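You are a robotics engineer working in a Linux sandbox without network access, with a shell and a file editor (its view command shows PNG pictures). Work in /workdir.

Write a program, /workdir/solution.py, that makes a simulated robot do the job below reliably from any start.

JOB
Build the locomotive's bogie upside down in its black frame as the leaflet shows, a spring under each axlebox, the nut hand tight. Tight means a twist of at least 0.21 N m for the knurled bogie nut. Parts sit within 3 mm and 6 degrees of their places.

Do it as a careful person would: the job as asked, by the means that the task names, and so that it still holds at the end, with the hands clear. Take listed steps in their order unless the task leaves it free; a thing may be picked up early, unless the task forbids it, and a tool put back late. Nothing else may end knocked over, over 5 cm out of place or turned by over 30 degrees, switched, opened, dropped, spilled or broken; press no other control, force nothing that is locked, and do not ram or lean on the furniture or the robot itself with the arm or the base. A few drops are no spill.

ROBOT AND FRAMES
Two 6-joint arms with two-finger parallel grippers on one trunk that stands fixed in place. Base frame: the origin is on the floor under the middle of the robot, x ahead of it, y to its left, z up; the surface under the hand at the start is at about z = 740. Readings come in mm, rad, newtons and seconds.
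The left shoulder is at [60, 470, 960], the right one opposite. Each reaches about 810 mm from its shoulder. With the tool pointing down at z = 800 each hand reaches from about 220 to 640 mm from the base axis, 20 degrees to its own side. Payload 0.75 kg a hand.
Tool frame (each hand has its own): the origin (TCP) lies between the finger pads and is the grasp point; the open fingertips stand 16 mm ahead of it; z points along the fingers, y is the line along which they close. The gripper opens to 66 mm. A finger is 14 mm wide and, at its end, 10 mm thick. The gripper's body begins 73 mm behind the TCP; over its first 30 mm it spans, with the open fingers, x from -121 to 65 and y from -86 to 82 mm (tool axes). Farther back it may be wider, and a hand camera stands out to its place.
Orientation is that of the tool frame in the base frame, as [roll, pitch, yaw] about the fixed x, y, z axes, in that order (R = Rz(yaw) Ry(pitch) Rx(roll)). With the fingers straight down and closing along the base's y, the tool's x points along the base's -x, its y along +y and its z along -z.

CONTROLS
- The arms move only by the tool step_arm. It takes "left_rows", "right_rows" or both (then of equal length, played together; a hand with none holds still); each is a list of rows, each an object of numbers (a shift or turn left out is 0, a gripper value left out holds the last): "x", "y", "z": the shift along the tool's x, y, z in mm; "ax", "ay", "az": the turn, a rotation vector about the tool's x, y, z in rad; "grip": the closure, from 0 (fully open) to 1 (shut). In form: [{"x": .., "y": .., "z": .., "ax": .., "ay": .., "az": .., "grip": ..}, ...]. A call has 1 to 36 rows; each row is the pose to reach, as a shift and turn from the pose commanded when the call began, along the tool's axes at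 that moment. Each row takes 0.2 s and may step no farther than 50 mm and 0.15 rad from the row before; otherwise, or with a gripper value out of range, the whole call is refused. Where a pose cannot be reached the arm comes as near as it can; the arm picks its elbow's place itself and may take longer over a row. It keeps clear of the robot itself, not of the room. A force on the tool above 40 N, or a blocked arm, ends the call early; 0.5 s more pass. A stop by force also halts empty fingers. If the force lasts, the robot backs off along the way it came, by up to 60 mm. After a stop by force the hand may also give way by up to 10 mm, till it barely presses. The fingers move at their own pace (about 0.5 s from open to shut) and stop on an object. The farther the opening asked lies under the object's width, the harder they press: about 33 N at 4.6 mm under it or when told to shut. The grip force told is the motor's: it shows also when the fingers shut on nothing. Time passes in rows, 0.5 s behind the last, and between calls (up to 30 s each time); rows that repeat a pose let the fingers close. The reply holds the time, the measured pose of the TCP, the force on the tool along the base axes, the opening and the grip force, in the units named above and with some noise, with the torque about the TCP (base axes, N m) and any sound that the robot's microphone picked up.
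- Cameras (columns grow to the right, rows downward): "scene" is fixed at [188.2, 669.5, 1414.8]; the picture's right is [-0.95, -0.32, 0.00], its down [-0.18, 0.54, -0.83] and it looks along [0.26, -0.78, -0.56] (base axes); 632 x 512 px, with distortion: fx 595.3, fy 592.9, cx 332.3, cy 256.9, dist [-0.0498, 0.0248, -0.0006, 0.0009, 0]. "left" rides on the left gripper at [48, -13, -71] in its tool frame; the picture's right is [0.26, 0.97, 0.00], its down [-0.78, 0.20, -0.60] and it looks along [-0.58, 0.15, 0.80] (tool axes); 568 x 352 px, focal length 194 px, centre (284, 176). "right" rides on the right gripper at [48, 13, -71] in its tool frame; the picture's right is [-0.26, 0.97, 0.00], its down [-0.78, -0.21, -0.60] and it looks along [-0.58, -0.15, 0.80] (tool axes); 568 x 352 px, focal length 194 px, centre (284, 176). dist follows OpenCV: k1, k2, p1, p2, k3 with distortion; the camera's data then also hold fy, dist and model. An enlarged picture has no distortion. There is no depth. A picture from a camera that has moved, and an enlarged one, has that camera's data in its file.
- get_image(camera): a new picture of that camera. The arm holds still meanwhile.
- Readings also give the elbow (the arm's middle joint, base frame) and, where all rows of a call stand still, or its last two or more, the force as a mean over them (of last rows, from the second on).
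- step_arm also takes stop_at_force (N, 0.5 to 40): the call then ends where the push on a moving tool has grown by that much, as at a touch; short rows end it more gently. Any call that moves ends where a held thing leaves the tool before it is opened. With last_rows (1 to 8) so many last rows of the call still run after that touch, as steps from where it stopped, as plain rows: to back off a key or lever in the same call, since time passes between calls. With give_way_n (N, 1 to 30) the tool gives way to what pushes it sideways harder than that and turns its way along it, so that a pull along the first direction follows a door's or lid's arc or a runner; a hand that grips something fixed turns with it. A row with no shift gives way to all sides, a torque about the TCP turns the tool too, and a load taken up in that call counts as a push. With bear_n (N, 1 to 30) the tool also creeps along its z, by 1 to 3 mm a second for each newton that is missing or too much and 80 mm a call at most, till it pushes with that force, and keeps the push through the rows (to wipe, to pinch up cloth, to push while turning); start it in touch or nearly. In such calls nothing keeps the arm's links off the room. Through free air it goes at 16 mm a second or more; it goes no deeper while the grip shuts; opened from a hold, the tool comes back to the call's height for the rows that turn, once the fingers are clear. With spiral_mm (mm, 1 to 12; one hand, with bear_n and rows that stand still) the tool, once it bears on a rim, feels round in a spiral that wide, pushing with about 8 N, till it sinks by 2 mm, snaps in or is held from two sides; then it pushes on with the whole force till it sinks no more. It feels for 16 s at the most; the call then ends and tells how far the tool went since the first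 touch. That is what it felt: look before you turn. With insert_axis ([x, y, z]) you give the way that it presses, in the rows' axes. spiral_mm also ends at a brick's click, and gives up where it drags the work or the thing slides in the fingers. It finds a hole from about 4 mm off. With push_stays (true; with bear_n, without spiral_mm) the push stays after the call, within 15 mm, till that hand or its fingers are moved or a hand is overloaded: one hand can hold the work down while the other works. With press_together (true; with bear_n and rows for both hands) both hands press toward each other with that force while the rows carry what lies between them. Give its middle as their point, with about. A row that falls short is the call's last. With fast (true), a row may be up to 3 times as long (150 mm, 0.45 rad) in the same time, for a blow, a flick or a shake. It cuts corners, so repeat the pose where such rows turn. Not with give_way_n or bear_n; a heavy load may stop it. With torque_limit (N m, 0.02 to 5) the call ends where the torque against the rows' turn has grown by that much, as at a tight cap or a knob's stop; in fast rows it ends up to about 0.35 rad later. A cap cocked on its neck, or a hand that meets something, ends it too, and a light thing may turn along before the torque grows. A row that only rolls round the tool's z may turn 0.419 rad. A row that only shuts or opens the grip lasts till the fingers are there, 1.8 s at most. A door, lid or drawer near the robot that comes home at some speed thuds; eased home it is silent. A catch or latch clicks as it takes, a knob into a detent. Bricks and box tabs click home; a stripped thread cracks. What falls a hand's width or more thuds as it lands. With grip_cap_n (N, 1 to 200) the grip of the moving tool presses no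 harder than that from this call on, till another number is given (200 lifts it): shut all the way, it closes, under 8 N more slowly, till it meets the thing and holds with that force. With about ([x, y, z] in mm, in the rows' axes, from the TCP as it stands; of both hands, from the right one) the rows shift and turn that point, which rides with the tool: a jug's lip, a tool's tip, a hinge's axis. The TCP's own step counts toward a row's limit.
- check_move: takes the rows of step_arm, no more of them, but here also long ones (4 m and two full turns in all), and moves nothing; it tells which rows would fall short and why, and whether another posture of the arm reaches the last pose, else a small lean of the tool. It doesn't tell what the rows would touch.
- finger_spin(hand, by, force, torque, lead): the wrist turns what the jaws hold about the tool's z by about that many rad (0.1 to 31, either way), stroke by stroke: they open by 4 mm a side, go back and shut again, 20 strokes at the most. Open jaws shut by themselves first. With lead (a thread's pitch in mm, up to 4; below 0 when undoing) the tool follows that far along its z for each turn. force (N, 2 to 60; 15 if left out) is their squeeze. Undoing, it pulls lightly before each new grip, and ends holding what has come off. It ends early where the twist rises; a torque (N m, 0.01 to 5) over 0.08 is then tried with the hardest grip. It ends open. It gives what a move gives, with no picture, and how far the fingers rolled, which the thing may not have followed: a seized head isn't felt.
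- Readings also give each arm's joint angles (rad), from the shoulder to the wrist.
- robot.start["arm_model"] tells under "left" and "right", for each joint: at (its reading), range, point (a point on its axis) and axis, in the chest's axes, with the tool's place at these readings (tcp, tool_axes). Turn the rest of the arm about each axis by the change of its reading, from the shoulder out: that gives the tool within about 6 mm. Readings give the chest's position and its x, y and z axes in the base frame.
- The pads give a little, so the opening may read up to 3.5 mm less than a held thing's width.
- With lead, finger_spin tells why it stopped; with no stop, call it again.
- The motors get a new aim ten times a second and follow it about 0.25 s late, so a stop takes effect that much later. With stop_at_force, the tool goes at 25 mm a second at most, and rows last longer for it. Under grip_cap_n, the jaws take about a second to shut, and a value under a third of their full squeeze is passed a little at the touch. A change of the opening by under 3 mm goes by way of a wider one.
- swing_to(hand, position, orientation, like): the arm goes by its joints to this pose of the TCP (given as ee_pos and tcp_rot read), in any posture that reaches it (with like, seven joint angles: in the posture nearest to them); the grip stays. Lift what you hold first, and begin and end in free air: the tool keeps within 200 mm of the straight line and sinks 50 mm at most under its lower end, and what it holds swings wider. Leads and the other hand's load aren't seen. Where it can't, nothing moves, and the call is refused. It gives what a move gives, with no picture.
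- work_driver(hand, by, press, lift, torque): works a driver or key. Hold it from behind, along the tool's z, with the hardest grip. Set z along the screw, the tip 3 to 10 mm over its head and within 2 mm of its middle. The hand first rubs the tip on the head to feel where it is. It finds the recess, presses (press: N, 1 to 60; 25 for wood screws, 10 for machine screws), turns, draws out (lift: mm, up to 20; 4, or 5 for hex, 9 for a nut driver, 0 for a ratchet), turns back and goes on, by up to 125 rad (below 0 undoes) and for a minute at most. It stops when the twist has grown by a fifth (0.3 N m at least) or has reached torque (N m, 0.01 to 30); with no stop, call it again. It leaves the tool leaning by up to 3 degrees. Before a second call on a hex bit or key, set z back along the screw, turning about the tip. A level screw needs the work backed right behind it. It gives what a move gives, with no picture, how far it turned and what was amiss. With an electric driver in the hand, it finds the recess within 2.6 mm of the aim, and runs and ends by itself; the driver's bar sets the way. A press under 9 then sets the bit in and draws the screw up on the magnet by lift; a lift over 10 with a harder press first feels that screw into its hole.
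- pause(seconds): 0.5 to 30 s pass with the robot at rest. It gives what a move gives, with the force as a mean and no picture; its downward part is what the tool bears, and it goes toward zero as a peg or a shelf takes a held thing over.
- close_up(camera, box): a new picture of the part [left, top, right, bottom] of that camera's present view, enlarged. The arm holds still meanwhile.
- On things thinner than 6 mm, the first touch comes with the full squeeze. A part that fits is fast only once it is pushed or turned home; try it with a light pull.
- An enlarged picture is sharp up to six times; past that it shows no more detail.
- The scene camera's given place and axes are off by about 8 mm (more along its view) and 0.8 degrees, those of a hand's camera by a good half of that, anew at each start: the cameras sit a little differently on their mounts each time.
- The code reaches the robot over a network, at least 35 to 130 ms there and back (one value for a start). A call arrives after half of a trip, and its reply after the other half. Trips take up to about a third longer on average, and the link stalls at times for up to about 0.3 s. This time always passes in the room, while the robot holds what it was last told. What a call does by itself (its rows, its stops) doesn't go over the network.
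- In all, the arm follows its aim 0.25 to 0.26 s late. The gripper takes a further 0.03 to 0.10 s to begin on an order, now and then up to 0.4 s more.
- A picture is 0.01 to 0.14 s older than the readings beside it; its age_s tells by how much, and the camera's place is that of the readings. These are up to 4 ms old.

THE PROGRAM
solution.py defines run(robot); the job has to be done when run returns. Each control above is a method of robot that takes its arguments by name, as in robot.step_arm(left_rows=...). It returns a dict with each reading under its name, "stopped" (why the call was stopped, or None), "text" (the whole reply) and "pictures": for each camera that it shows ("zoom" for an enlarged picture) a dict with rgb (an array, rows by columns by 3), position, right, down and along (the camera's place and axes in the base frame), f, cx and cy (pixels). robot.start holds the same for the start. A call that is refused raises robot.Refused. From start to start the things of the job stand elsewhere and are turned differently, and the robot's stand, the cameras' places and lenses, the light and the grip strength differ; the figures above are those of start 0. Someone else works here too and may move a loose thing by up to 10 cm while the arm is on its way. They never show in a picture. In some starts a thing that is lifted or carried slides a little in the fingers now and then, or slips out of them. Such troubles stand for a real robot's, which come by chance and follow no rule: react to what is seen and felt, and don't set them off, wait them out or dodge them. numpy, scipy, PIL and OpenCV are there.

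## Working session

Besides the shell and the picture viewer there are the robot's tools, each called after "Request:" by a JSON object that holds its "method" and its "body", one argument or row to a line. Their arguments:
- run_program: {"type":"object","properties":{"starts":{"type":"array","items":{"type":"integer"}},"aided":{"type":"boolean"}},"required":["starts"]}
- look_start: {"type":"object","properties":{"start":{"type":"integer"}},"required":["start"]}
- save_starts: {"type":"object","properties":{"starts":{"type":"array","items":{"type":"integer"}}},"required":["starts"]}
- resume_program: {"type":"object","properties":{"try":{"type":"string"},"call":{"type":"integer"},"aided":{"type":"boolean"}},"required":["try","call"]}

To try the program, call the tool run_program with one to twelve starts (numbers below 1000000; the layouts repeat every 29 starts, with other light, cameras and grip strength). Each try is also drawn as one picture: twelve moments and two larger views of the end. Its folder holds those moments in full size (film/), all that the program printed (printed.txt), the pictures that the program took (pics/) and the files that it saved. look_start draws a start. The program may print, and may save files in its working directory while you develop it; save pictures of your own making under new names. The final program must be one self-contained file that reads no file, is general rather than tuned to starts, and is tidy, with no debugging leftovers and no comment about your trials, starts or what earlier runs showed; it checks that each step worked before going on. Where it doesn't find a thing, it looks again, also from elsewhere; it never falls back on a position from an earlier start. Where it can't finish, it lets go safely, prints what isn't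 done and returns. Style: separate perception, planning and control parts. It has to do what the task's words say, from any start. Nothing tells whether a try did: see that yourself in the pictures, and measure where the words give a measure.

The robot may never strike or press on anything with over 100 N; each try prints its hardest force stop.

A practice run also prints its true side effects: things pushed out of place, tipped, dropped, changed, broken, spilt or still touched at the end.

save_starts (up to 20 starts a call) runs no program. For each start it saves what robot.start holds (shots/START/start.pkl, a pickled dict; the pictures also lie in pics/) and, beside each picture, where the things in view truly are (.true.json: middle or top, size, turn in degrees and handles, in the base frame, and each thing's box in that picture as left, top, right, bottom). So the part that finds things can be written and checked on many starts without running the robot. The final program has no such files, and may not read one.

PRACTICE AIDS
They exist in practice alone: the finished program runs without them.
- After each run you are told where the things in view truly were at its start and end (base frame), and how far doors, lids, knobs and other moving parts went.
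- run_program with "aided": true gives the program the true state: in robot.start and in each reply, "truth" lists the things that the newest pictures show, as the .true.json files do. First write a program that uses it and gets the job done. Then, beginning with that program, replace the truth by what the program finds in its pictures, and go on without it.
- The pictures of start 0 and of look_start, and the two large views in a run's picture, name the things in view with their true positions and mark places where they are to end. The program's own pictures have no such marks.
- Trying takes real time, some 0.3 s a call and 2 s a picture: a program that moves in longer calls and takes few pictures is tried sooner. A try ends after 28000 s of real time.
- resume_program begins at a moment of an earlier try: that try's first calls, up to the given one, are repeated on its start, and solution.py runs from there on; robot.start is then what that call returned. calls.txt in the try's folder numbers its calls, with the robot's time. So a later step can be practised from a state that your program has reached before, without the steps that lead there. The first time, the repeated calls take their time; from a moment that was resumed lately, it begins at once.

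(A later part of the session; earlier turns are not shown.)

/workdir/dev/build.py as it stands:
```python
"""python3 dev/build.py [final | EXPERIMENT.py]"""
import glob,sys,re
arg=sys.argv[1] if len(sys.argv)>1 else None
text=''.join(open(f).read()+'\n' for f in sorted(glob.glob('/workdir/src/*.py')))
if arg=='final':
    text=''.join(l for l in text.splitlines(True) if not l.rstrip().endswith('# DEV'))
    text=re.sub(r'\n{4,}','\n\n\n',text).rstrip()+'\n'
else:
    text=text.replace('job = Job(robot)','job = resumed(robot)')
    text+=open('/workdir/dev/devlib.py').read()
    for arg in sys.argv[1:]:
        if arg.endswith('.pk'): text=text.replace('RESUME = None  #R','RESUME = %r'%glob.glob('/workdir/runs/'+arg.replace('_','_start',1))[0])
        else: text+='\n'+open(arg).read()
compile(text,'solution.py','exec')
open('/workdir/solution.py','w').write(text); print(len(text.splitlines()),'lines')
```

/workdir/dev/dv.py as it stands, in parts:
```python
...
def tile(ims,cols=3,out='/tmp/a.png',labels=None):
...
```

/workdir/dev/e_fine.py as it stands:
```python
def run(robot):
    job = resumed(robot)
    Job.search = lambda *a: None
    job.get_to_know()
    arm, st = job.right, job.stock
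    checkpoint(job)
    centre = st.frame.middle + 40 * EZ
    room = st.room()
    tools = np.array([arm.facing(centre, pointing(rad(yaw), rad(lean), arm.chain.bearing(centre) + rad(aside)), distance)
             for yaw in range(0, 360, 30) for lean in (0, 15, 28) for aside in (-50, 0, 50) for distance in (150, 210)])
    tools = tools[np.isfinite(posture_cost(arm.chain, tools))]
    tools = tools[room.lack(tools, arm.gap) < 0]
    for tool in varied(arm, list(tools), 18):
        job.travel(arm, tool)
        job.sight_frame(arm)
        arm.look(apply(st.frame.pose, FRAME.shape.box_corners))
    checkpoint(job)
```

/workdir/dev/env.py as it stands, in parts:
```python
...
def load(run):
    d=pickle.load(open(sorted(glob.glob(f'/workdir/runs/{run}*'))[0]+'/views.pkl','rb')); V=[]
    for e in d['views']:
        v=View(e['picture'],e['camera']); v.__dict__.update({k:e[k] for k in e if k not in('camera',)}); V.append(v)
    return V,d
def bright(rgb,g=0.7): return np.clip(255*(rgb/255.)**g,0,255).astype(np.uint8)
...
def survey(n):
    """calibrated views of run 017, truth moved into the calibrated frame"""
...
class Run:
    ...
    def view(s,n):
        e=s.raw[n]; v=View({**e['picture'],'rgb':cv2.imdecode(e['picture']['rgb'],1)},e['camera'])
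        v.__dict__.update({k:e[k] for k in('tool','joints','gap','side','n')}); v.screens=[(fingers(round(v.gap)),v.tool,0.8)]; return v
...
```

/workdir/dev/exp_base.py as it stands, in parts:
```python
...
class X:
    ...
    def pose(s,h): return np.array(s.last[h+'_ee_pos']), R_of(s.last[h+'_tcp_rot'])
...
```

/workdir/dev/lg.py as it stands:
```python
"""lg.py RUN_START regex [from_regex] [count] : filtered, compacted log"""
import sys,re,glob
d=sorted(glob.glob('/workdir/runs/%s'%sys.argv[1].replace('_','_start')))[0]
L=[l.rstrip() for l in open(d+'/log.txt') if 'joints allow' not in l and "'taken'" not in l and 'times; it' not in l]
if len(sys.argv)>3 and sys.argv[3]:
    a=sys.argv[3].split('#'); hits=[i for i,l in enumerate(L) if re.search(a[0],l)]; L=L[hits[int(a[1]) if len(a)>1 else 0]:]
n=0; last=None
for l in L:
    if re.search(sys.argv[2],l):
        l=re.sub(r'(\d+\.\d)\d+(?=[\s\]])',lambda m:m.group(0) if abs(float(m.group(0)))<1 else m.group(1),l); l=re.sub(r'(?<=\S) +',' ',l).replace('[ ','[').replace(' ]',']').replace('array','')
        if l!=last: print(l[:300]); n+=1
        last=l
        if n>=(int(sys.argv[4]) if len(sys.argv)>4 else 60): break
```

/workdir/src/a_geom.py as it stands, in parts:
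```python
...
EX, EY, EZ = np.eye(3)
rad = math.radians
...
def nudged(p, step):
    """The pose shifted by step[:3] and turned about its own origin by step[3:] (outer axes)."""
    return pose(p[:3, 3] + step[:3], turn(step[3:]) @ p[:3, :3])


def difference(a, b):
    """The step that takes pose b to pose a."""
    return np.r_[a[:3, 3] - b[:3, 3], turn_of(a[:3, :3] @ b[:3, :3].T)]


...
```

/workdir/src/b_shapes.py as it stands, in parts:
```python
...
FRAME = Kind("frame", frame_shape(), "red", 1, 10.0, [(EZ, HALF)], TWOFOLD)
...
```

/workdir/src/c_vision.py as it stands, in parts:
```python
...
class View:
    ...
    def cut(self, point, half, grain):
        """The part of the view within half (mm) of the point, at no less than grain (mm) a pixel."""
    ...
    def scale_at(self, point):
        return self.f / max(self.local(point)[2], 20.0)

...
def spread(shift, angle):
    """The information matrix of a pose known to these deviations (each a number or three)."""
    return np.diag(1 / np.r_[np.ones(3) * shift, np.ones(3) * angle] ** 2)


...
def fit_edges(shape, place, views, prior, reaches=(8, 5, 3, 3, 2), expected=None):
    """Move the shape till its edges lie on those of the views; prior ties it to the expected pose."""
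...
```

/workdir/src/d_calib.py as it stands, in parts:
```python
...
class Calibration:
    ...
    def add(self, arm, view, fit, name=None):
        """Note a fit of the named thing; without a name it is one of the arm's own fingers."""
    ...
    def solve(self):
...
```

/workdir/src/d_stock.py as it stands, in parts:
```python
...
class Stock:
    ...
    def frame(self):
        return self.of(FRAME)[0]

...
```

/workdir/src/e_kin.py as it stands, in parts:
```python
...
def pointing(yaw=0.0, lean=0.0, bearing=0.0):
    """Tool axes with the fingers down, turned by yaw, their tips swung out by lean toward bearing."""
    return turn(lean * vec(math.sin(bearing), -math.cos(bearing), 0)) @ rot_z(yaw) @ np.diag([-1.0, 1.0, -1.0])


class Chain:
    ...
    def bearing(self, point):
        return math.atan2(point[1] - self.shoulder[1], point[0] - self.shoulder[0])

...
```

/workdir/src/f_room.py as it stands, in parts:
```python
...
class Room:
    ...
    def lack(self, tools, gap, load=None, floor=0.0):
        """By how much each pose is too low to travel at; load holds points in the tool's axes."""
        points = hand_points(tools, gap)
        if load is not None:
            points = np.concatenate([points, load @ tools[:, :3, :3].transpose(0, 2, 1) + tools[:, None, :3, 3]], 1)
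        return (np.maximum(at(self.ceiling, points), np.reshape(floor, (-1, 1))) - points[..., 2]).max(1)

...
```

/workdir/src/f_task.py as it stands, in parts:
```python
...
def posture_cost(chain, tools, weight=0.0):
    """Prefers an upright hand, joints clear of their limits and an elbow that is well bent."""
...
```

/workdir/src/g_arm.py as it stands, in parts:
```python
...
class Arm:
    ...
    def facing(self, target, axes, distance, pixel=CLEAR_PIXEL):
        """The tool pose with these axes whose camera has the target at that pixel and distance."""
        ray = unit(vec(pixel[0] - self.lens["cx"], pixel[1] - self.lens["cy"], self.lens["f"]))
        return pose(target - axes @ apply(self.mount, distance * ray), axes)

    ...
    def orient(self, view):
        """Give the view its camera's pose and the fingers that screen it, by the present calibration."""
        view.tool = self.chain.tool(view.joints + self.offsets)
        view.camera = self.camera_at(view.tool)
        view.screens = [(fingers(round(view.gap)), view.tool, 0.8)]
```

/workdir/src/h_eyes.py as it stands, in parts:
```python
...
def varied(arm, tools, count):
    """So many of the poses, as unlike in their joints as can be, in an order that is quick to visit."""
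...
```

Request:
{"method": "run_program", "body": {
  "starts": [1,6,12],
  "aided": true
}}

```text
start 1: the program crashed; ended at 106 s after 42 calls; force stops 0; side effects: none; picture: runs/045_start1/film.png
truly, at the start (base frame, mm): bogie frame middle [538.0, -312.0, 779.0], turned -115.0 degrees; bogie spring middle [619.0, 85.0, 757.0], turned 116.0 degrees; bronze axlebox middle [397.0, 54.0, 761.0], turned -69.0 degrees; bogie spring middle [346.0, 20.0, 747.0], turned -72.0 degrees; bronze axlebox middle [450.0, 248.0, 749.0], turned -171.0 degrees; bogie spring middle [525.0, -142.0, 747.0], turned 34.0 degrees; bronze axlebox middle [333.0, 136.0, 751.0], turned 109.0 degrees; bogie spring middle [579.0, -166.0, 747.0], turned -35.0 degrees; bronze axlebox middle [395.0, 99.0, 761.0], turned -168.0 degrees; wheel set middle [545.0, 170.0, 791.0], turned -90.0 degrees; wheel set middle [545.0, 65.0, 791.0], turned -90.0 degrees; keep plate middle [525.0, -50.0, 764.0], turned 0.0 degrees; thick washer middle [387.0, -45.0, 760.0], turned -90.0 degrees; knurled bogie nut middle [347.0, -176.0, 749.0], turned 84.0 degrees; bogie parts board middle [487.0, 45.0, 766.0], turned -90.0 degrees; whistle disc middle [509.0, 343.0, 758.0], turned -90.0 degrees
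truly, at the end (base frame, mm): bogie frame middle [538.0, -312.0, 779.0], turned -115.0 degrees; bogie spring middle [619.0, 85.0, 757.0], turned 116.0 degrees; bronze axlebox middle [397.0, 54.0, 761.0], turned -69.0 degrees; bogie spring middle [346.0, 20.0, 747.0], turned -72.0 degrees; bronze axlebox middle [450.0, 248.0, 749.0], turned -171.0 degrees; bogie spring middle [525.0, -142.0, 747.0], turned 34.0 degrees; bronze axlebox middle [333.0, 136.0, 751.0], turned 109.0 degrees; bogie spring middle [579.0, -166.0, 747.0], turned -35.0 degrees; bronze axlebox middle [395.0, 99.0, 761.0], turned -168.0 degrees; wheel set middle [545.0, 170.0, 791.0], turned -90.0 degrees; wheel set middle [545.0, 65.0, 791.0], turned -90.0 degrees; keep plate middle [525.0, -50.0, 764.0], turned 0.0 degrees; thick washer middle [387.0, -45.0, 760.0], turned -90.0 degrees; knurled bogie nut middle [347.0, -176.0, 749.0], turned 84.0 degrees; bogie parts board middle [487.0, 45.0, 766.0], turned -90.0 degrees; valve bonnet middle [513.0, 465.0, 768.0], turned -90.0 degrees
Traceback (most recent call last):
  File "solution.py", line 2672, in run
    centre = st.frame.middle + 40 * EZ
             ^^^^^^^^
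  File "solution.py", line 1051, in frame
    return self.of(FRAME)[0]
           ~~~~~~~~~~~~~~^^^
IndexError: list index out of range

start 6: the program crashed; ended at 100 s after 42 calls; force stops 0; side effects: none; picture: runs/045_start6/film.png
truly, at the start (base frame, mm): bogie frame middle [366.0, -264.0, 779.0], turned 10.0 degrees; bogie spring middle [287.0, 65.0, 747.0], turned 30.0 degrees; bronze axlebox middle [294.0, 143.0, 758.0], turned -25.0 degrees; bogie spring middle [341.0, 51.0, 757.0], turned -148.0 degrees; bronze axlebox middle [412.0, -165.0, 749.0], turned -152.0 degrees; bogie spring middle [553.0, -188.0, 747.0], turned 8.0 degrees; bronze axlebox middle [396.0, 251.0, 751.0], turned -164.0 degrees; bogie spring middle [382.0, 24.0, 757.0], turned -117.0 degrees; bronze axlebox middle [341.0, -173.0, 751.0], turned 44.0 degrees; wheel set middle [536.0, 194.0, 783.0], turned -172.0 degrees; wheel set middle [495.0, 64.0, 791.0], turned -90.0 degrees; keep plate middle [475.0, -50.0, 764.0], turned 0.0 degrees; thick washer middle [337.0, -45.0, 760.0], turned -90.0 degrees; knurled bogie nut middle [278.0, 21.0, 749.0], turned 79.0 degrees; bogie parts board middle [437.0, 45.0, 766.0], turned -90.0 degrees; whistle disc middle [459.0, 343.0, 758.0], turned -90.0 degrees
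truly, at the end (base frame, mm): bogie frame middle [366.0, -264.0, 779.0], turned 10.0 degrees; bogie spring middle [287.0, 65.0, 747.0], turned 30.0 degrees; bronze axlebox middle [294.0, 143.0, 758.0], turned -25.0 degrees; bogie spring middle [341.0, 51.0, 757.0], turned -148.0 degrees; bronze axlebox middle [412.0, -165.0, 749.0], turned -152.0 degrees; bogie spring middle [553.0, -188.0, 747.0], turned 8.0 degrees; bronze axlebox middle [396.0, 251.0, 751.0], turned -164.0 degrees; bogie spring middle [382.0, 24.0, 757.0], turned -117.0 degrees; bronze axlebox middle [341.0, -173.0, 751.0], turned 44.0 degrees; wheel set middle [536.0, 194.0, 783.0], turned -172.0 degrees; wheel set middle [495.0, 64.0, 791.0], turned -90.0 degrees; keep plate middle [475.0, -50.0, 764.0], turned 0.0 degrees; thick washer middle [337.0, -45.0, 760.0], turned -90.0 degrees; knurled bogie nut middle [278.0, 21.0, 749.0], turned 79.0 degrees; bogie parts board middle [437.0, 45.0, 766.0], turned -90.0 degrees; valve bonnet middle [463.0, 465.0, 768.0], turned -90.0 degrees
Traceback (most recent call last):
  File "solution.py", line 2672, in run
    centre = st.frame.middle + 40 * EZ
             ^^^^^^^^
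  File "solution.py", line 1051, in frame
    return self.of(FRAME)[0]
           ~~~~~~~~~~~~~~^^^
IndexError: list index out of range

start 12: the program crashed; ended at 99 s after 42 calls; force stops 0; side effects: none; picture: runs/045_start12/film.png
truly, at the start (base frame, mm): bogie frame middle [425.0, -239.0, 779.0], turned 25.0 degrees; bogie spring middle [268.0, 105.0, 747.0], turned -71.0 degrees; bronze axlebox middle [451.0, 201.0, 761.0], turned -10.0 degrees; bogie spring middle [380.0, 71.0, 757.0], turned 169.0 degrees; bronze axlebox middle [588.0, 16.0, 751.0], turned -98.0 degrees; bogie spring middle [362.0, -126.0, 757.0], turned -61.0 degrees; bronze axlebox middle [405.0, -128.0, 761.0], turned -17.0 degrees; bogie spring middle [579.0, -110.0, 746.0], turned 90.0 degrees; bronze axlebox middle [318.0, 138.0, 761.0], turned 171.0 degrees; wheel set middle [641.0, 319.0, 779.0], turned -118.0 degrees; wheel set middle [495.0, 64.0, 791.0], turned -90.0 degrees; keep plate middle [475.0, -50.0, 764.0], turned 0.0 degrees; thick washer middle [337.0, -45.0, 760.0], turned -90.0 degrees; knurled bogie nut middle [491.0, -152.0, 754.0], turned -180.0 degrees; bogie parts board middle [437.0, 45.0, 766.0], turned -90.0 degrees; whistle disc middle [459.0, 343.0, 758.0], turned -90.0 degrees
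truly, at the end (base frame, mm): bogie frame middle [425.0, -239.0, 779.0], turned 25.0 degrees; bogie spring middle [268.0, 105.0, 747.0], turned -71.0 degrees; bronze axlebox middle [451.0, 201.0, 761.0], turned -10.0 degrees; bogie spring middle [380.0, 71.0, 757.0], turned 169.0 degrees; bronze axlebox middle [588.0, 16.0, 751.0], turned -98.0 degrees; bogie spring middle [362.0, -126.0, 757.0], turned -61.0 degrees; bronze axlebox middle [405.0, -128.0, 761.0], turned -17.0 degrees; bogie spring middle [579.0, -110.0, 746.0], turned 90.0 degrees; bronze axlebox middle [318.0, 138.0, 761.0], turned 171.0 degrees; wheel set middle [641.0, 319.0, 779.0], turned -118.0 degrees; wheel set middle [495.0, 64.0, 791.0], turned -90.0 degrees; keep plate middle [475.0, -50.0, 764.0], turned 0.0 degrees; thick washer middle [337.0, -45.0, 760.0], turned -90.0 degrees; knurled bogie nut middle [491.0, -152.0, 754.0], turned -180.0 degrees; bogie parts board middle [437.0, 45.0, 766.0], turned -90.0 degrees; valve bonnet middle [463.0, 465.0, 768.0], turned -90.0 degrees
Traceback (most recent call last):
  File "solution.py", line 2672, in run
    centre = st.frame.middle + 40 * EZ
             ^^^^^^^^
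  File "solution.py", line 1051, in frame
    return self.of(FRAME)[0]
           ~~~~~~~~~~~~~~^^^
IndexError: list index out of range
```

```bash
cd /workdir; sed -i 's/Job.search = lambda \*a: None/Job.search = lambda self, w, n: Bench.search(self, lambda: FRAME in self.stock.missing(), n)/' dev/e_fine.py; python3 dev/build.py dev/e_fine.py
cat > /tmp/t.py <<'EOF'
exec(open('/workdir/dev/env.py').read())
job=Run('043_7').job(0); arm,st=job.right,job.stock
centre = st.frame.middle + 40 * EZ
room = st.room()
tools = np.array([arm.facing(centre, pointing(rad(yaw), rad(lean), arm.chain.bearing(centre) + rad(aside)), distance)
         for yaw in range(0, 360, 30) for lean in (0, 15, 28) for aside in (-50, 0, 50) for distance in (150, 210)])
tools = tools[np.isfinite(posture_cost(arm.chain, tools))]
tools = tools[room.lack(tools, arm.gap) < 0]
print(len(tools), len(varied(arm, list(tools), 18)))
EOF
python3 /tmp/t.py
```

```text
2682 lines
153 18
```

Request:
{"method": "run_program", "body": {
  "starts": [1,6,12],
  "aided": true
}}

```text
start 1: the program ran to its end; ended at 196 s after 107 calls; force stops 0; side effects: none; picture: runs/046_start1/film.png
truly, at the start (base frame, mm): bogie frame middle [538.0, -312.0, 779.0], turned -115.0 degrees; bogie spring middle [619.0, 85.0, 757.0], turned 116.0 degrees; bronze axlebox middle [397.0, 54.0, 761.0], turned -69.0 degrees; bogie spring middle [346.0, 20.0, 747.0], turned -72.0 degrees; bronze axlebox middle [450.0, 248.0, 749.0], turned -171.0 degrees; bogie spring middle [525.0, -142.0, 747.0], turned 34.0 degrees; bronze axlebox middle [333.0, 136.0, 751.0], turned 109.0 degrees; bogie spring middle [579.0, -166.0, 747.0], turned -35.0 degrees; bronze axlebox middle [395.0, 99.0, 761.0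], turned -168.0 degrees; wheel set middle [545.0, 170.0, 791.0], turned -90.0 degrees; wheel set middle [545.0, 65.0, 791.0], turned -90.0 degrees; keep plate middle [525.0, -50.0, 764.0], turned 0.0 degrees; thick washer middle [387.0, -45.0, 760.0], turned -90.0 degrees; knurled bogie nut middle [347.0, -176.0, 749.0], turned 84.0 degrees; bogie parts board middle [487.0, 45.0, 766.0], turned -90.0 degrees; whistle disc middle [509.0, 343.0, 758.0], turned -90.0 degrees
truly, at the end (base frame, mm): bogie frame middle [538.0, -312.0, 779.0], turned -115.0 degrees; bogie spring middle [619.0, 85.0, 757.0], turned 116.0 degrees; bronze axlebox middle [397.0, 54.0, 761.0], turned -69.0 degrees; bogie spring middle [346.0, 20.0, 747.0], turned -72.0 degrees; bronze axlebox middle [450.0, 248.0, 749.0], turned -171.0 degrees; bogie spring middle [525.0, -142.0, 747.0], turned 34.0 degrees; bronze axlebox middle [333.0, 136.0, 751.0], turned 109.0 degrees; bogie spring middle [579.0, -166.0, 747.0], turned -35.0 degrees; bronze axlebox middle [395.0, 99.0, 761.0], turned -168.0 degrees; wheel set middle [545.0, 170.0, 791.0], turned -90.0 degrees; wheel set middle [545.0, 65.0, 791.0], turned -90.0 degrees; keep plate middle [525.0, -50.0, 764.0], turned 0.0 degrees; thick washer middle [387.0, -45.0, 760.0], turned -90.0 degrees; knurled bogie nut middle [347.0, -176.0, 749.0], turned 84.0 degrees; green t-shirt middle [507.0, -609.0, 773.0]; valve bonnet middle [513.0, 465.0, 768.0], turned -90.0 degrees

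start 6: the program ran to its end; ended at 194 s after 97 calls; force stops 0; side effects: none; picture: runs/046_start6/film.png
truly, at the start (base frame, mm): bogie frame middle [366.0, -264.0, 779.0], turned 10.0 degrees; bogie spring middle [287.0, 65.0, 747.0], turned 30.0 degrees; bronze axlebox middle [294.0, 143.0, 758.0], turned -25.0 degrees; bogie spring middle [341.0, 51.0, 757.0], turned -148.0 degrees; bronze axlebox middle [412.0, -165.0, 749.0], turned -152.0 degrees; bogie spring middle [553.0, -188.0, 747.0], turned 8.0 degrees; bronze axlebox middle [396.0, 251.0, 751.0], turned -164.0 degrees; bogie spring middle [382.0, 24.0, 757.0], turned -117.0 degrees; bronze axlebox middle [341.0, -173.0, 751.0], turned 44.0 degrees; wheel set middle [536.0, 194.0, 783.0], turned -172.0 degrees; wheel set middle [495.0, 64.0, 791.0], turned -90.0 degrees; keep plate middle [475.0, -50.0, 764.0], turned 0.0 degrees; thick washer middle [337.0, -45.0, 760.0], turned -90.0 degrees; knurled bogie nut middle [278.0, 21.0, 749.0], turned 79.0 degrees; bogie parts board middle [437.0, 45.0, 766.0], turned -90.0 degrees; whistle disc middle [459.0, 343.0, 758.0], turned -90.0 degrees
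truly, at the end (base frame, mm): bogie frame middle [366.0, -264.0, 779.0], turned 10.0 degrees; bogie spring middle [287.0, 65.0, 747.0], turned 30.0 degrees; bronze axlebox middle [294.0, 143.0, 758.0], turned -25.0 degrees; bogie spring middle [341.0, 51.0, 757.0], turned -148.0 degrees; bronze axlebox middle [412.0, -165.0, 749.0], turned -152.0 degrees; bogie spring middle [553.0, -188.0, 747.0], turned 8.0 degrees; bronze axlebox middle [396.0, 251.0, 751.0], turned -164.0 degrees; bogie spring middle [382.0, 24.0, 757.0], turned -117.0 degrees; bronze axlebox middle [341.0, -173.0, 751.0], turned 44.0 degrees; wheel set middle [536.0, 194.0, 783.0], turned -172.0 degrees; wheel set middle [495.0, 64.0, 791.0], turned -90.0 degrees; keep plate middle [475.0, -50.0, 764.0], turned 0.0 degrees; thick washer middle [337.0, -45.0, 760.0], turned -90.0 degrees; knurled bogie nut middle [278.0, 21.0, 749.0], turned 79.0 degrees; valve bonnet middle [463.0, 465.0, 768.0], turned -90.0 degrees; pivot pin middle [460.0, 530.0, 761.0], turned -90.0 degrees

start 12: the program ran to its end; ended at 204 s after 111 calls; force stops 0; side effects: none; picture: runs/046_start12/film.png
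truly, at the start (base frame, mm): bogie frame middle [425.0, -239.0, 779.0], turned 25.0 degrees; bogie spring middle [268.0, 105.0, 747.0], turned -71.0 degrees; bronze axlebox middle [451.0, 201.0, 761.0], turned -10.0 degrees; bogie spring middle [380.0, 71.0, 757.0], turned 169.0 degrees; bronze axlebox middle [588.0, 16.0, 751.0], turned -98.0 degrees; bogie spring middle [362.0, -126.0, 757.0], turned -61.0 degrees; bronze axlebox middle [405.0, -128.0, 761.0], turned -17.0 degrees; bogie spring middle [579.0, -110.0, 746.0], turned 90.0 degrees; bronze axlebox middle [318.0, 138.0, 761.0], turned 171.0 degrees; wheel set middle [641.0, 319.0, 779.0], turned -118.0 degrees; wheel set middle [495.0, 64.0, 791.0], turned -90.0 degrees; keep plate middle [475.0, -50.0, 764.0], turned 0.0 degrees; thick washer middle [337.0, -45.0, 760.0], turned -90.0 degrees; knurled bogie nut middle [491.0, -152.0, 754.0], turned -180.0 degrees; bogie parts board middle [437.0, 45.0, 766.0], turned -90.0 degrees; whistle disc middle [459.0, 343.0, 758.0], turned -90.0 degrees
truly, at the end (base frame, mm): bogie frame middle [425.0, -239.0, 779.0], turned 25.0 degrees; bogie spring middle [268.0, 105.0, 747.0], turned -71.0 degrees; bronze axlebox middle [451.0, 201.0, 761.0], turned -10.0 degrees; bogie spring middle [380.0, 71.0, 757.0], turned 169.0 degrees; bogie spring middle [362.0, -126.0, 757.0], turned -61.0 degrees; bronze axlebox middle [405.0, -128.0, 761.0], turned -17.0 degrees; bogie spring middle [579.0, -110.0, 746.0], turned 90.0 degrees; bronze axlebox middle [318.0, 138.0, 761.0], turned 171.0 degrees; wheel set middle [641.0, 319.0, 779.0], turned -118.0 degrees; wheel set middle [495.0, 64.0, 791.0], turned -90.0 degrees; keep plate middle [475.0, -50.0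, 764.0], turned 0.0 degrees; thick washer middle [337.0, -45.0, 760.0], turned -90.0 degrees; knurled bogie nut middle [491.0, -152.0, 754.0], turned -180.0 degrees; valve bonnet middle [463.0, 465.0, 768.0], turned -90.0 degrees; copper washer middle [463.0, 400.0, 759.0], turned -90.0 degrees; whistle disc middle [459.0, 343.0, 758.0], turned -90.0 degrees
```

```bash
cd /workdir; cat > dev/t_fine.py <<'EOF'
exec(open('/workdir/dev/env.py').read())
for s in sys.argv[1:]:
    r=Run('046_'+s); job=r.job(); arm=job.right; cal=job.calibration; P=job.stock.frame.pose
    F=[f for f in r.fits if f[1]=='frame']; V=[(r.view(f[0]),r.view(f[0]+1)) for f in F]
    def fits(zoom):
        out=[]
        for v,z in V:
            arm.orient(v); arm.orient(z)
            fit=fit_edges(FRAME.shape,P,[v],spread(10,0.05),(7,5,3,2,2))
            if zoom: fit=fit_edges(FRAME.shape,fit.pose,[v,z],spread(10,0.05),(5,3,2,2))
            out.append(fit)
        return out
    def stats(tag,ff):
        D=np.array([difference(f.pose@pose((0,0,40)),P@pose((0,0,40)))*np.r_[1,1,1,57,57,57] for f in ff]); print(' ',tag,'mean',D.mean(0),'sd',D.std(0),'score %.2f'%np.mean([f.score for f in ff]), 'zoom f', np.mean([z.f for _,z in V]).round()); return D
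    print(s,cal.values[1]*np.r_[[57.3]*6,1,1,1,[57.3]*3])
    ff=fits(0); D=stats('before',ff)
    for k in (3,1):
        c=copy.copy(cal); c.sightings=list(cal.sightings); c.things=dict(cal.things)
        for (v,z),f in list(zip(V,ff))[::k]: c.add(arm,v,f,'frame')
        keep=[(v.camera.copy()) for v,z in V]
        m=c.solve(); print('  ',c.values[1]*np.r_[[57.3]*6,1,1,1,[57.3]*3], m[-len(ff[::k]):].mean().round(1), m[9:19].round(1))
        D=stats('after %d'%k,fits(0))
        if k==3:
            for a,v in zip(cal.arms,cal.values): a.offsets,a.mount=v[:6].copy(),nudged(a.nominal_mount,v[6:])
            for v,z in V: arm.orient(v)
    if s==sys.argv[1]:
        for d,(v,z) in zip(D,V): print('    ',d,v.joints)
EOF
python3 dev/t_fine.py 1 6 12
```

```text
1 [ 2.65  0.24 -0.33 -3.97 -2.82 -1.79 -2.39 -2.41 -0.65 -0.3   0.18  0.23]
  before mean [-0.58  0.39  0.41 -0.14 -0.31 -0.01] sd [0.57 0.46 0.63 0.32 0.48 0.16] score 0.77 zoom f 365.0
   [ 2.65  0.29 -0.37 -3.97 -2.8  -1.7  -2.53 -2.94 -0.84 -0.37  0.23  0.18] 3.9 [9.5 2.1 1.6 1.8 5.6 4.2 1.  1.5 2.5 1.9]
  after 3 mean [-0.64  0.38  0.27 -0.15 -0.27 -0.05] sd [0.45 0.33 0.62 0.32 0.47 0.15] score 0.77 zoom f 365.0
   [ 2.65  0.23 -0.25 -3.97 -2.83 -1.73 -2.76 -3.23 -0.9  -0.39  0.28  0.15] 3.0 [9.3 2.5 1.7 1.5 5.8 7.1 1.4 1.8 2.6 1.9]
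  after 1 mean [-1.15  0.18  0.18 -0.17 -0.25 -0.01] sd [0.32 0.28 0.57 0.33 0.42 0.15] score 0.77 zoom f 365.0
     [-1.3   0.07 -0.1  -0.17 -0.23  0.02] [ 0.28  0.57  1.24  0.08  1.39 -2.78]
     [-1.2   0.02  0.44 -0.51 -0.22 -0.05] [ 0.29  0.14  2.05  0.07  0.51 -2.78]
     [-0.84 -0.01 -0.21 -0.35 -0.1   0.12] [ 0.1   0.47  1.72  0.67  0.85 -2.29]
     [-0.89 -0.32 -0.    0.   -0.15  0.03] [ 0.53  0.47  1.75 -0.57  0.83 -2.11]
     [-1.44 -0.08  0.5  -0.23 -0.14  0.07] [ 0.31  0.32  1.68  0.06  0.94 -1.7 ]
     [-1.71  0.34  0.5  -0.35 -0.48 -0.15] [ 0.45  0.45  1.47 -0.18  1.15 -0.95]
     [-1.1   0.6  -0.2  -0.29 -0.43 -0.19] [ 0.07  0.54  1.58  0.65  0.92 -0.73]
     [-1.65  0.65  0.52 -0.34 -0.19 -0.08] [ 0.29  0.63  1.13  0.07  1.44 -0.68]
     [-0.95  0.15 -0.21 -0.11 -0.65 -0.1 ] [ 0.3   0.17  1.98  0.06  0.54 -0.67]
     [-1.62  0.15 -0.28 -0.19 -0.62 -0.06] [ 0.29  0.5   1.57  0.07  0.86 -0.16]
     [-1.29 -0.06 -0.7  -0.24 -0.87  0.07] [ 0.56  0.39  1.65 -0.48  1.01  0.4 ]
     [-0.93  0.16  1.46 -0.12  1.04 -0.05] [-0.02  0.4   1.68  0.63  1.01  0.81]
     [-0.74 -0.23  0.2  -0.38 -0.65 -0.04] [0.25 0.16 2.01 0.11 0.53 1.34]
     [-0.96  0.2  -0.2  -0.39 -0.58 -0.06] [ 0.36  0.53  1.53 -0.21  0.99  1.64]
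     [-1.09  0.39  0.38  0.21 -0.09  0.01] [0.26 0.59 1.19 0.07 1.42 1.91]
     [-1.47  0.7   1.53  1.01  0.28  0.51] [0.26 0.41 1.76 0.08 0.76 2.43]
     [-0.88  0.23 -0.33 -0.45 -0.47 -0.15] [ 0.48  0.45  1.75 -0.55  0.84  2.53]
     [-0.61  0.24 -0.05 -0.09  0.01 -0.05] [0.   0.35 1.75 0.64 0.98 2.9 ]
6 [-0.52 -0.1   0.12  0.58  0.62 -0.43  5.56  1.14  3.35 -0.4  -0.35 -0.29]
  before mean [-0.66  0.43  0.33  0.1  -0.12 -0.16] sd [0.43 0.61 0.44 0.33 0.29 0.14] score 0.79 zoom f 349.0
   [-0.5  -0.1   0.11  0.54  0.63 -0.38  5.31  1.02  3.28 -0.4  -0.28 -0.3 ] 2.8 [8.2 1.5 2.8 1.3 1.6 3.2 1.5 1.3 0.9 1.8]
  after 3 mean [-0.6   0.48  0.43  0.09 -0.14 -0.16] sd [0.38 0.52 0.43 0.28 0.26 0.12] score 0.79 zoom f 349.0
   [-0.49  0.01 -0.06  0.5   0.67 -0.35  4.61  0.66  3.21 -0.44 -0.14 -0.34] 2.4 [ 8.3  1.5  2.9  1.7  1.2 10.2  1.9  1.4  1.6  1.8]
  after 1 mean [ 0.11  0.93  0.58  0.07 -0.18 -0.12] sd [0.28 0.25 0.41 0.2  0.22 0.09] score 0.79 zoom f 349.0
12 [ 0.71  0.32 -0.51 -2.22 -1.3   0.31  0.09  2.61  3.77  0.3  -0.42 -0.25]
  before mean [ 0.25  0.89  0.71  0.24  0.31 -0.03] sd [0.52 0.58 0.54 0.21 0.28 0.11] score 0.76 zoom f 376.0
   [ 0.71  0.39 -0.58 -2.24 -1.34  0.4   0.16  2.71  3.8   0.29 -0.41 -0.25] 2.8 [2.3 1.4 1.  2.2 1.  2.4 1.4 1.4 1.9 2.1]
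  after 3 mean [ 0.78  1.14  0.6   0.27  0.28 -0.09] sd [0.43 0.43 0.56 0.2  0.29 0.1 ] score 0.76 zoom f 376.0
   [ 0.72  0.29 -0.43 -2.25 -1.42  0.36  0.23  3.06  3.96  0.33 -0.38 -0.19] 2.4 [2.3 1.4 1.1 2.5 1.1 4.8 1.5 1.3 1.9 2.5]
  after 1 mean [ 0.41  0.92  0.37  0.28  0.26 -0.09] sd [0.29 0.29 0.55 0.22 0.27 0.1 ] score 0.76 zoom f 376.0
```

```bash
cd /workdir; python3 dev/lg.py 043_0 'PLAN|stock|LOST|sight|!!|spot|doubt|grip|adapt' '' 48 | cut -c1-250; sed -n '1,147p' src/d_scene.py
```

```text
  spot washer [282.2 67.5 754.] 0.24 [284.2 71.5 742.]
  spot washer [280.8 35.4 754.] 0.23 [285.3 37.6 742.]
  spot washer [386.0 116.1 754.] 0.47 [390.8 113.0 752.]
  spot washer [358.0 24.3 754.] 0.27 [360.2 24.8 752.]
  spot washer [347.3 -44.0 754.] 0.87 [336.4 -42.8 759.9]
  spot nut [368.9 72.7 754.] 0.29 [371.0 74.4 763.9]
  spot axlebox [377.0 81.0 754.] 0.71 [376.6 75.6 761.0]
  spot spring [282.7 67.7 754.] 0.6 [283.2 68.9 745.8]
  spot spring [385.2 115.9 754.] 0.8 [385.2 115.1 757.]
  spot spring [280.3 35.3 754.] 0.55 [282.5 36.1 745.8]
  spot spring [357.3 24.2 754.] 0.78 [356.1 23.5 757.]
  spot axlebox [507.4 -152.5 754.] 0.79 [508.8 -155.8 751.0]
  spot axlebox [521.1 -163.8 754.] 0.79 [508.7 -155.8 751.0]
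  spot axlebox [586.1 26.7 754.] 0.76 [586.6 27.1 751.]
  spot axlebox [534.6 -344.3 754.] 0.3 [523.5 -338.5 755.]
  spot nut [323.2 -256.8 754.] 0.89 [321.9 -256.4 748.9]
  spot axlebox [410.3 299.5 754.] 0.5 [394.9 297.0 749.3]
  spot axlebox [402.5 325.6 754.] 0.4 [390.8 311.2 749.3]
  spot axlebox [413.2 352.3 754.] 0.26 [420.7 335.0 751.]
  spot spring [283.0 73.3 754.] 0.46 [281.2 70.0 747.]
  spot axlebox [410.4 206.2 754.] 0.78 [411.6 208.1 761.0]
  spot spring [641.1 427.5 754.] 0.47 [643.4 426.6 747.]
  spot spring [636.9 441.8 754.] 0.43 [647.4 441.1 745.8]
  spot spring [634.5 457.4 754.] 0.4 [647.2 470.3 745.8]
  doubt spring [283.2 68.9 745.8] 0.6 0.61
  doubt spring [282.5 36.1 745.8] 0.55 0.6
  doubt spring [643.4 426.6 747.] 0.47 0.63
  spot spring [383.6 317.9 754.] 0.27 [383.2 306.0 745.8]
  spot spring [462.7 192.4 754.] 0.53 [465.4 190.1 757.5]
  spot spring [282.7 69.5 754.] 0.57 [282.4 69.0 745.8]
  spot spring [281.8 37.4 754.] 0.56 [282.6 35.3 745.8]
  spot spring [280.7 70.6 754.] 0.53 [278.2 70.7 745.8]
  spot spring [282.8 38.0 754.] 0.66 [280.2 36.1 745.8]
  spot spring [287.4 70.1 754.] 0.61 [281.1 70.5 745.8]
  spot spring [289.4 39.2 754.] 0.41 [284.0 37.2 747.]
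  spot spring [362.8 277.6 754.] 0.4 [371.9 286.1 745.8]
  spot spring [421.2 289.6 754.] 0.29 [423.6 283.1 745.8]
  spot spring [442.1 288.4 754.] 0.29 [434.8 283.2 745.8]
  spot spring [482.2 162.4 754.] 0.44 [489.7 165.4 755.8]
  spot spring [494.0 158.3 754.] 0.43 [490.2 165.2 755.8]
  spot spring [647.8 487.1 754.] 0.47 [650.9 510.6 745.8]
  spot spring [691.6 430.4 754.] 0.57 [702.3 468.0 745.8]
  spot spring [649.1 471.9 754.] 0.44 [658.6 477.2 745.8]
  spot spring [628.8 -148.4 754.] 0.37 [641.5 -143.5 745.8]
  spot spring [282.3 33.2 754.] 0.57 [282.4 36.1 745.8]
  doubt spring [280.2 36.1 745.8] 0.66 0.57
  doubt spring [281.1 70.5 745.8] 0.61 0.59
  doubt spring [702.3 468.0 745.8] 0.57 0.45

# ======================================================================================
# Perception: the table, and the parts on it
# ======================================================================================

GRID_LOW, CELL = vec(120.0, -760.0), 2.0
GRID = np.dstack(np.meshgrid(np.arange(GRID_LOW[0], 940, CELL), np.arange(GRID_LOW[1], 640, CELL), indexing="ij"))


def at(grid, points):
    """The values of a map of the table under the points."""
    cells = ((np.asarray(points)[..., :2] - GRID_LOW) / CELL + 0.5).astype(np.int32)
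    return grid[np.clip(cells[..., 0], 0, grid.shape[0] - 1), np.clip(cells[..., 1], 0, grid.shape[1] - 1)]


def disc(radius):
    return cv2.getStructuringElement(cv2.MORPH_ELLIPSE, (2 * round(radius) + 1,) * 2)


def patches(mask, least):
    """The connected patches of the mask that have at least so many cells: their mask and middles."""
    _, labels, stats, middles = cv2.connectedComponentsWithStats(mask.astype(np.uint8))
    large = [index for index in np.argsort(-stats[:, cv2.CC_STAT_AREA])
             if index and stats[index, cv2.CC_STAT_AREA] >= least]
    return np.isin(labels, large), middles[large]


def closed(mask, radius):
    return cv2.morphologyEx(mask.astype(np.uint8), cv2.MORPH_CLOSE, disc(radius)) > 0


def silhouettes(view, bodies, margin=0):
    """The pixels that the bodies (shape, pose) cover, widened by margin pixels."""
    mask = np.zeros(view.rgb.shape[:2], np.uint8)
    for shape, place in bodies:
        for hull in shape.hulls:
            points = apply(place, hull)
            points = points[view.local(points)[:, 2] > 1]
            if len(points) > 2:
                cv2.fillConvexPoly(mask, cv2.convexHull(view.project(points).round().astype(np.int32)), 1)
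    return cv2.dilate(mask, disc(margin)) > 0


def own_fingers(view):
    return [(fingers(round(view.gap)), view.tool)]


HOLDERS = {WASHER: (WASHER_REST, 4.0), KEEP_PLATE: (KEEP_PLATE_REST, 30.0)}


class Ground:
    """The table top as many wide views show it: the board, bare wood, and what stands about."""

    LEAFLET_SLOPE, LEAFLET_TOP, OTHER_PARTS_TOP, CLOTH_TOP = 2.1, 280.0, 122.0, 78.0

    def __init__(self, board, views):
        self.board = board
        self.outside = outside = self.beyond_board(GRID)
        red, green, blue = np.moveaxis(self.mosaic(views), -1, 0)
        wood = patches((red - blue > 0.4) & (red - green > 0.15) & (green > -0.15), 3000 / CELL ** 2)[0]
        table = cv2.morphologyEx(wood.astype(np.uint8), cv2.MORPH_CLOSE, np.ones((1, round(400 / CELL) + 1)))
        paper = patches((blue > 0.35) & (red - blue < 0.45) & (outside > 12), 12000 / CELL ** 2)[0]
        depth = np.cumsum(np.maximum.accumulate(closed(paper, 14 / CELL), 0), 0) * CELL
        self.clutter = np.minimum(self.LEAFLET_SLOPE * depth + 10, self.LEAFLET_TOP) * (depth > 0)
        greenish = (red - green < 0.09) & (green > -0.3) & (outside > 30) & (depth == 0)
        cloth = closed(patches(greenish & (green - blue > 0.15), 4000 / CELL ** 2)[0], 20 / CELL)
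        mat = patches(greenish & (np.abs(green - blue) < 0.1) & ~cloth, 400 / CELL ** 2)[0]
        other_board = np.zeros(mat.shape, np.uint8)
        for outline in cv2.findContours(closed(mat, 25 / CELL).astype(np.uint8), cv2.RETR_EXTERNAL, cv2.CHAIN_APPROX_NONE)[0]:
            if cv2.contourArea(outline) > 8000 / CELL ** 2:
                cv2.fillConvexPoly(other_board, cv2.boxPoints(cv2.minAreaRect(outline)).astype(np.int32), 1)
        self.clutter = np.max([self.clutter, self.CLOTH_TOP * cloth, BOARD_HEIGHT * cv2.dilate(other_board, disc(3)),
                               self.OTHER_PARTS_TOP * cv2.erode(other_board, disc(18 / CELL))], 0)
        self.canopy = cv2.dilate(np.where(self.clutter > 0, TABLE + self.clutter, 0).astype(np.float32), disc(4 / CELL))
        self.open = (np.maximum.accumulate(table, 0) > 0) & (self.clutter == 0)
        self.room = cv2.distanceTransform(self.open.astype(np.uint8), cv2.DIST_L2, 3) * CELL
        bare = GRID[wood & (outside > 10) & (outside < 50)][::20]
        bare = np.c_[bare, np.full(len(bare), TABLE)]
        self.wood = {side: np.median(np.vstack([view.sample(view.chroma(), view.project(bare)[None])[0][view.sees(bare)]
                                                for view in views if view.side == side]), 0)
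                     for side in {view.side for view in views}}

    def mosaic(self, views):
        """The median colour of each spot of the table, as a log ratio to the colour of the mat."""
        points = np.dstack([GRID[::2, ::2], np.full(GRID[::2, ::2].shape[:2], TABLE + 4)])
        on_mat, layers = self.beyond_board(points) < -15, []
        for view in views:
            pixels = view.project(points)
            clear = np.pad(~silhouettes(view, own_fingers(view), 8)[2:-2, 2:-2], 2).astype(np.float32)
            seen, tone = view.sample(clear, pixels) > 0.9, view.sample(view.tone, pixels)
            if (seen & on_mat).sum() > 800:
                layers.append(np.where(seen[..., None], tone - np.median(tone[seen & on_mat], 0), np.inf))
        layers = np.sort(layers, 0)
        middle = np.take_along_axis(layers, np.isfinite(layers).sum(0, keepdims=True) // 2, 0)[0]
        return cv2.resize(np.nan_to_num(middle, posinf=-2), GRID.shape[1::-1], interpolation=cv2.INTER_NEAREST)

    def pixels_of(self, material, view):
        """Which pixels show the material, by their colour against that of the table."""
        red, yellow = np.moveaxis(view.chroma() - self.wood[view.side], -1, 0)
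        if material == "bronze":
            return (red > np.where(silhouettes(view, [(BOARD, self.board)]), -0.13, 0.035)) & (np.abs(yellow - red) < 0.16)
        return {"steel": (yellow < -0.14) & (red > -0.28) & (red < 0.1) & (view.rgb[..., 1] > 55),
                "brass": (yellow - red > 0.12) & (red > -0.2) & (yellow > 0) | (view.rgb[..., 1] > 235),
                "red": red - yellow > 0.55,
                "green": (yellow - red > 0.7) & (red < -0.4)}[material]

    def beyond_board(self, points):
        """How far outside the board's outline the points lie (below zero: on it)."""
        return (np.abs((points[..., :2] - self.board[:2, 3]) @ self.board[:2, :2]) - BOARD_HALF).max(-1)

    def level(self, points):
        return TABLE + BOARD_HEIGHT * (self.beyond_board(points) < 0)

    def downhill(self, point):
        """The outward direction of the board's nearest edge."""
        local = apply(inverse(self.board), point)[:2]
        axis = np.argmax(np.abs(local) - BOARD_HALF)
        return self.board[:3, axis] * np.sign(local[axis])

    def float_of(self, shape, place):
        """How high the shape hangs over the table and the board."""
        points = apply(place, shape.vertices)
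        return float((points[:, 2] - self.level(points)).min())

    def lay(self, kind, place, eye):
        """The pose moved along the line of sight till the part lies on its holder, the board or the table."""
        ray, points = unit(place[:3, 3] - eye), apply(place, kind.shape.vertices)

        def at_height(height):
            return shifted(place, ray * (TABLE + height - points[:, 2].min()) / min(ray[2], -0.2))

        if kind in HOLDERS:
            middle, reach = HOLDERS[kind]
            held = at_height(middle[2] + kind.shape.low[2])
            if norm((held[:3, 3] - apply(self.board, middle))[:2]) < reach:
                return held
        table, board = at_height(0), at_height(BOARD_HEIGHT)
        doubts = [abs(self.float_of(kind.shape, p)) + 0.01 * norm(p[:3, 3] - place[:3, 3]) for p in (table, board)]
        leaning = kind.rest_of(place)[2] > rad(14)
        return table if doubts[0] < doubts[1] + 2 * (self.beyond_board(board[:3, 3]) > 2) + 4 * leaning else board

    def is_even(self, kind, place):
        """Whether nothing under the part could tilt it."""
        middle, radius = place[:3, 3], kind.shape.radius
        return abs(self.beyond_board(middle)) > radius + 2 and FIXTURES.distance([apply(inverse(self.board), middle)])[0] > radius
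```

```bash
cd /workdir; ls -la runs/017*/views.pkl | awk '{print $5,$9}'; grep -n -A16 "^def spring\|^def make_spring" src/b_shapes.py | head -50; grep -n "Kind(" -A2 src/b_shapes.py | cut -c1-220; python3 - <<'EOF'
import json,glob
for n in range(15):
    T={}
    for f in glob.glob(f'/workdir/shots/{n}/pics/*.true.json'):
        d=json.load(open(f)); d=d if isinstance(d,list) else d.get('things',d)
        for t in d: T[(t['name'],tuple(t['centre']))]=t
    b=[t for t in T.values() if t['name']=='bogie parts board']
    print(n,b and b[0]['centre'][:2],[(t['name'].split()[-1][:3],[int(x) for x in t['centre']],int(t['yaw']),t['tilt']) for t in T.values() if t['name'] in('bogie spring','bronze axlebox','knurled bogie nut') and t['tilt']>3])
EOF
```

```text
26424289 runs/017_start1/views.pkl
26424195 runs/017_start10/views.pkl
26424452 runs/017_start12/views.pkl
25823704 runs/017_start13/views.pkl
26424597 runs/017_start3/views.pkl
26424170 runs/017_start4/views.pkl
26424151 runs/017_start6/views.pkl
26424304 runs/017_start7/views.pkl
66:def spring_shape():
67-    shape = Shape(0.5)
68-    shape.lathe([(5.5, -7), (5.85, -6), (5.85, 6), (5.5, 7)], rings=[0, 3])
69-    for z in (-7, 7):
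70-        shape.ring(4.5, pose(z * EZ))
71-    return shape.finish()
72-
73-
74-def axlebox_shape():
75-    shape, wide, inner, groove = Shape(0.7), 9.3, 6.6, 5.35
76-    arc = [(groove * math.cos(a), 4.9 - groove * math.sin(a)) for a in np.linspace(0, math.pi / 2, 6)]
77-    for side in (1, -1):
78-        for (x0, z0), (x1, z1) in zip(arc, arc[1:]):
79-            shape.solid([(side * x, y, z) for y in (-wide, wide)
80-                         for x, z in ((x0, z0), (x1, z1), (x0, -10.99), (x1, -10.99))], edges=False)
81-            for y in (-wide, wide):
82-                shape.line((side * x0, y, z0), (side * x1, y, z1))
181:FRAME = Kind("frame", frame_shape(), "red", 1, 10.0, [(EZ, HALF)], TWOFOLD)
182:SPRING = Kind("spring", spring_shape(), "steel", 4, 0.0, [(EZ, 0), (EX, HALF)], ROUND_BOTH_WAYS)
183:AXLEBOX = Kind("axlebox", axlebox_shape(), "bronze", 4, 0.5, [(EZ, HALF), (EY, WHOLE), (EX, WHOLE), (-EZ, HALF)], TWOFOLD)
184:WHEEL_SET = Kind("wheel set", wheel_set_shape(), "green", 2, 4.2, [(EX, HALF), (EZ, 0)], ROUND_BOTH_WAYS)
185:KEEP_PLATE = Kind("keep plate", keep_plate_shape(), "steel", 1, 2.2, [(EZ, HALF), (-EZ, HALF)], TWOFOLD)
186:WASHER = Kind("washer", washer_shape(), "steel", 1, 0.1, [(EZ, 0)], ROUND_BOTH_WAYS)
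187:NUT = Kind("nut", nut_shape(), "brass", 1, 0.6, [(EZ, 0), (EX, WHOLE), (-EZ, 0)], ROUND)
188-LARGE, SMALL = (FRAME, WHEEL_SET, KEEP_PLATE), (SPRING, AXLEBOX, WASHER, NUT)
0 [437.0, 44.0] [('spr', [283, 34, 746], -90, 90), ('spr', [283, 67, 746], -90, 90)]
1 [487.0, 45.0] [('spr', [619, 85, 757], 116, 6), ('axl', [450, 248, 749], -171, 90)]
2 [487.0, 45.0] [('spr', [345, 199, 746], 90, 90)]
3 [437.0, -5.0] [('axl', [568, -198, 756], -121, 21)]
4 [437.0, 45.0] [('spr', [477, -148, 746], -174, 90), ('axl', [580, 215, 758], -167, 29), ('axl', [293, 90, 757], -176, 29), ('axl', [414, -143, 758], 87, 35)]
5 [437.0, -55.0] []
6 [437.0, 45.0] [('axl', [294, 143, 758], -25, 28), ('axl', [412, -165, 749], -152, 90)]
7 [487.0, 45.0] [('axl', [341, -56, 757], 38, 24), ('axl', [354, 216, 761], -83, 6)]
8 [487.0, 45.0] [('spr', [373, 241, 746], 179, 90)]
9 [537.0, -5.0] [('axl', [375, 82, 749], 57, 90)]
10 [487.0, 45.0] [('nut', [342, -104, 752], 3, 49)]
11 [487.0, 45.0] [('spr', [344, -110, 746], -90, 90), ('axl', [494, 240, 756], 108, 20)]
12 [437.0, 45.0] [('spr', [579, -110, 746], 90, 90), ('nut', [491, -152, 754], -180, 90)]
13 [587.0, 45.0] [('axl', [443, 133, 757], -15, 26), ('nut', [441, -115, 750], 166, 11)]
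14 [487.0, 45.0] [('spr', [344, 137, 746], -90, 90)]
```

```bash
cd /workdir; cat dev/dv.py | head -50; cat > /tmp/t.py <<'EOF'
exec(open('/workdir/dev/env.py').read())
ims=[];lab=[]
for n in (4,12,1):
    V,B,T,A=survey(n)
    for v in V:
        if isinstance(v.tag,dict) and v.tag['name']=='bogie spring':
            t=v.tag
            if t['tilt']>45 or n==1:
                c=v.cut(t['p'],16,0.01); ims.append(cv2.resize(bright(c.rgb),(300,300),interpolation=cv2.INTER_CUBIC)); lab.append('%d tilt %d %.1f px/mm'%(n,t['tilt'],v.scale_at(t['p'])))
print(len(ims)); tile(ims[:12],4,labels=lab[:12])
EOF
python3 /tmp/t.py
```

```text
import pickle, sys, glob, os
from scipy.spatial import cKDTree
np.set_printoptions(precision=2, suppress=True, linewidth=200)
def cam_of(p): return pose(p['position'], Rotation.from_matrix(np.array([p['right'],p['down'],p['along']]).T).as_matrix())
def tool_of(l,h): return pose(l[h+'_ee_pos'], Rotation.from_euler('xyz',l[h+'_tcp_rot']).as_matrix())
def draw(view, items, scale=1, gain=1.0):
    im=cv2.resize(np.clip(255*(view.rgb/255.)**gain,0,255).astype(np.uint8),None,fx=scale,fy=scale,interpolation=cv2.INTER_CUBIC)
    for shape,place in items:
        _,px,n=view.edges_of(shape,place)
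        for u,v in (px+0.5)*scale-0.5: cv2.circle(im,(int(round(u*8)),int(round(v*8))),6,(0,255,0),-1,cv2.LINE_AA,3)
    return im
def tile(ims,cols=3,out='/tmp/a.png',labels=None):
    h=max(i.shape[0] for i in ims); w=max(i.shape[1] for i in ims)
    W=np.zeros((h*((len(ims)+cols-1)//cols),w*min(cols,len(ims)),3),np.uint8)
    for k,i in enumerate(ims):
        i=np.ascontiguousarray(i)
        if i.ndim==2: i=np.dstack([i]*3)
        if labels: cv2.putText(i,str(labels[k]),(3,14),0,0.45,(255,255,0),1)
        W[(k//cols)*h:(k//cols)*h+i.shape[0],(k%cols)*w:(k%cols)*w+i.shape[1]]=i
    cv2.imwrite(out,W[:,:,::-1])
def groups(run):
    L=pickle.load(open(glob.glob(f'/workdir/runs/{run}*')[0]+'/log.pkl','rb')); G=[]
    for i,(t,r,l,c) in enumerate(L):
        for k,p in r['pictures'].items():
            if G and G[-1]['l'] is not None and np.allclose(G[-1]['pics'][0]['position'],p['position'],atol=0.35) and G[-1]['l']['time_s']==l['time_s']: G[-1]['pics'].append(p)
            else: G.append(dict(tag=t,l=l,pics=[p],i=i,hand=k,cmd=c))
    return G
def fit_dims(make, P, free, obs, iters=6, prior=None, reach=(6,4,3,3,3,2,2,2), verbose=True, damp=1.0):
    """obs: list of [views, pose]; refines poses in place and returns dims"""
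    P=dict(P); prior=spread(20,0.2) if prior is None else prior
    for it in range(iters):
        S=make(**P); SS=[make(**{**P,k:P[k]+0.05}) for k in free]
        n=len(free); H=np.zeros((n+6*len(obs),)*2); g=np.zeros(len(H)); sc=[]
        for j,o in enumerate(obs):
            f=fit_edges(S,o[1],o[0],prior,reaches=(reach[it],)*2); o[1]=f.pose; sc.append(f.score)
            for v in o[0]:
                pts,px,nr=v.edges_of(S,o[1])
                if len(pts)<5: continue
                off,w=v.nearest_edges(px,nr,reach[it]); rate=v.pixel_rates(pts,nr)
                back=inverse(o[1]); loc=apply(back,pts); eye=apply(back,v.eye)
                p0,t0=S.outline(eye); t=t0[cKDTree(p0).query(loc)[1]]
                J=np.zeros((len(pts),len(H)))
                feat=lambda p,t: np.c_[p,3*t*t,3*t*np.roll(t,1,1)]
                for k,S2 in enumerate(SS):
                    p2,t2=S2.outline(eye); idx=cKDTree(feat(p2,t2)).query(feat(loc,t))[1]; d=p2[idx]-loc
                    d-=t*(d*t).sum(1,keepdims=True); d[np.linalg.norm(d,axis=1)>0.15]=0
                    J[:,k]=(rate*(d@o[1][:3,:3].T)).sum(1)/0.05
                J[:,n+6*j:n+6*j+6]=np.c_[rate,np.cross(pts-o[1][:3,3],rate)]
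                w=w/(1+(off/(0.5*reach[it]))**2)**2
                H+=(J*w[:,None]).T@J; g+=(J*w[:,None]).T@off
6
```

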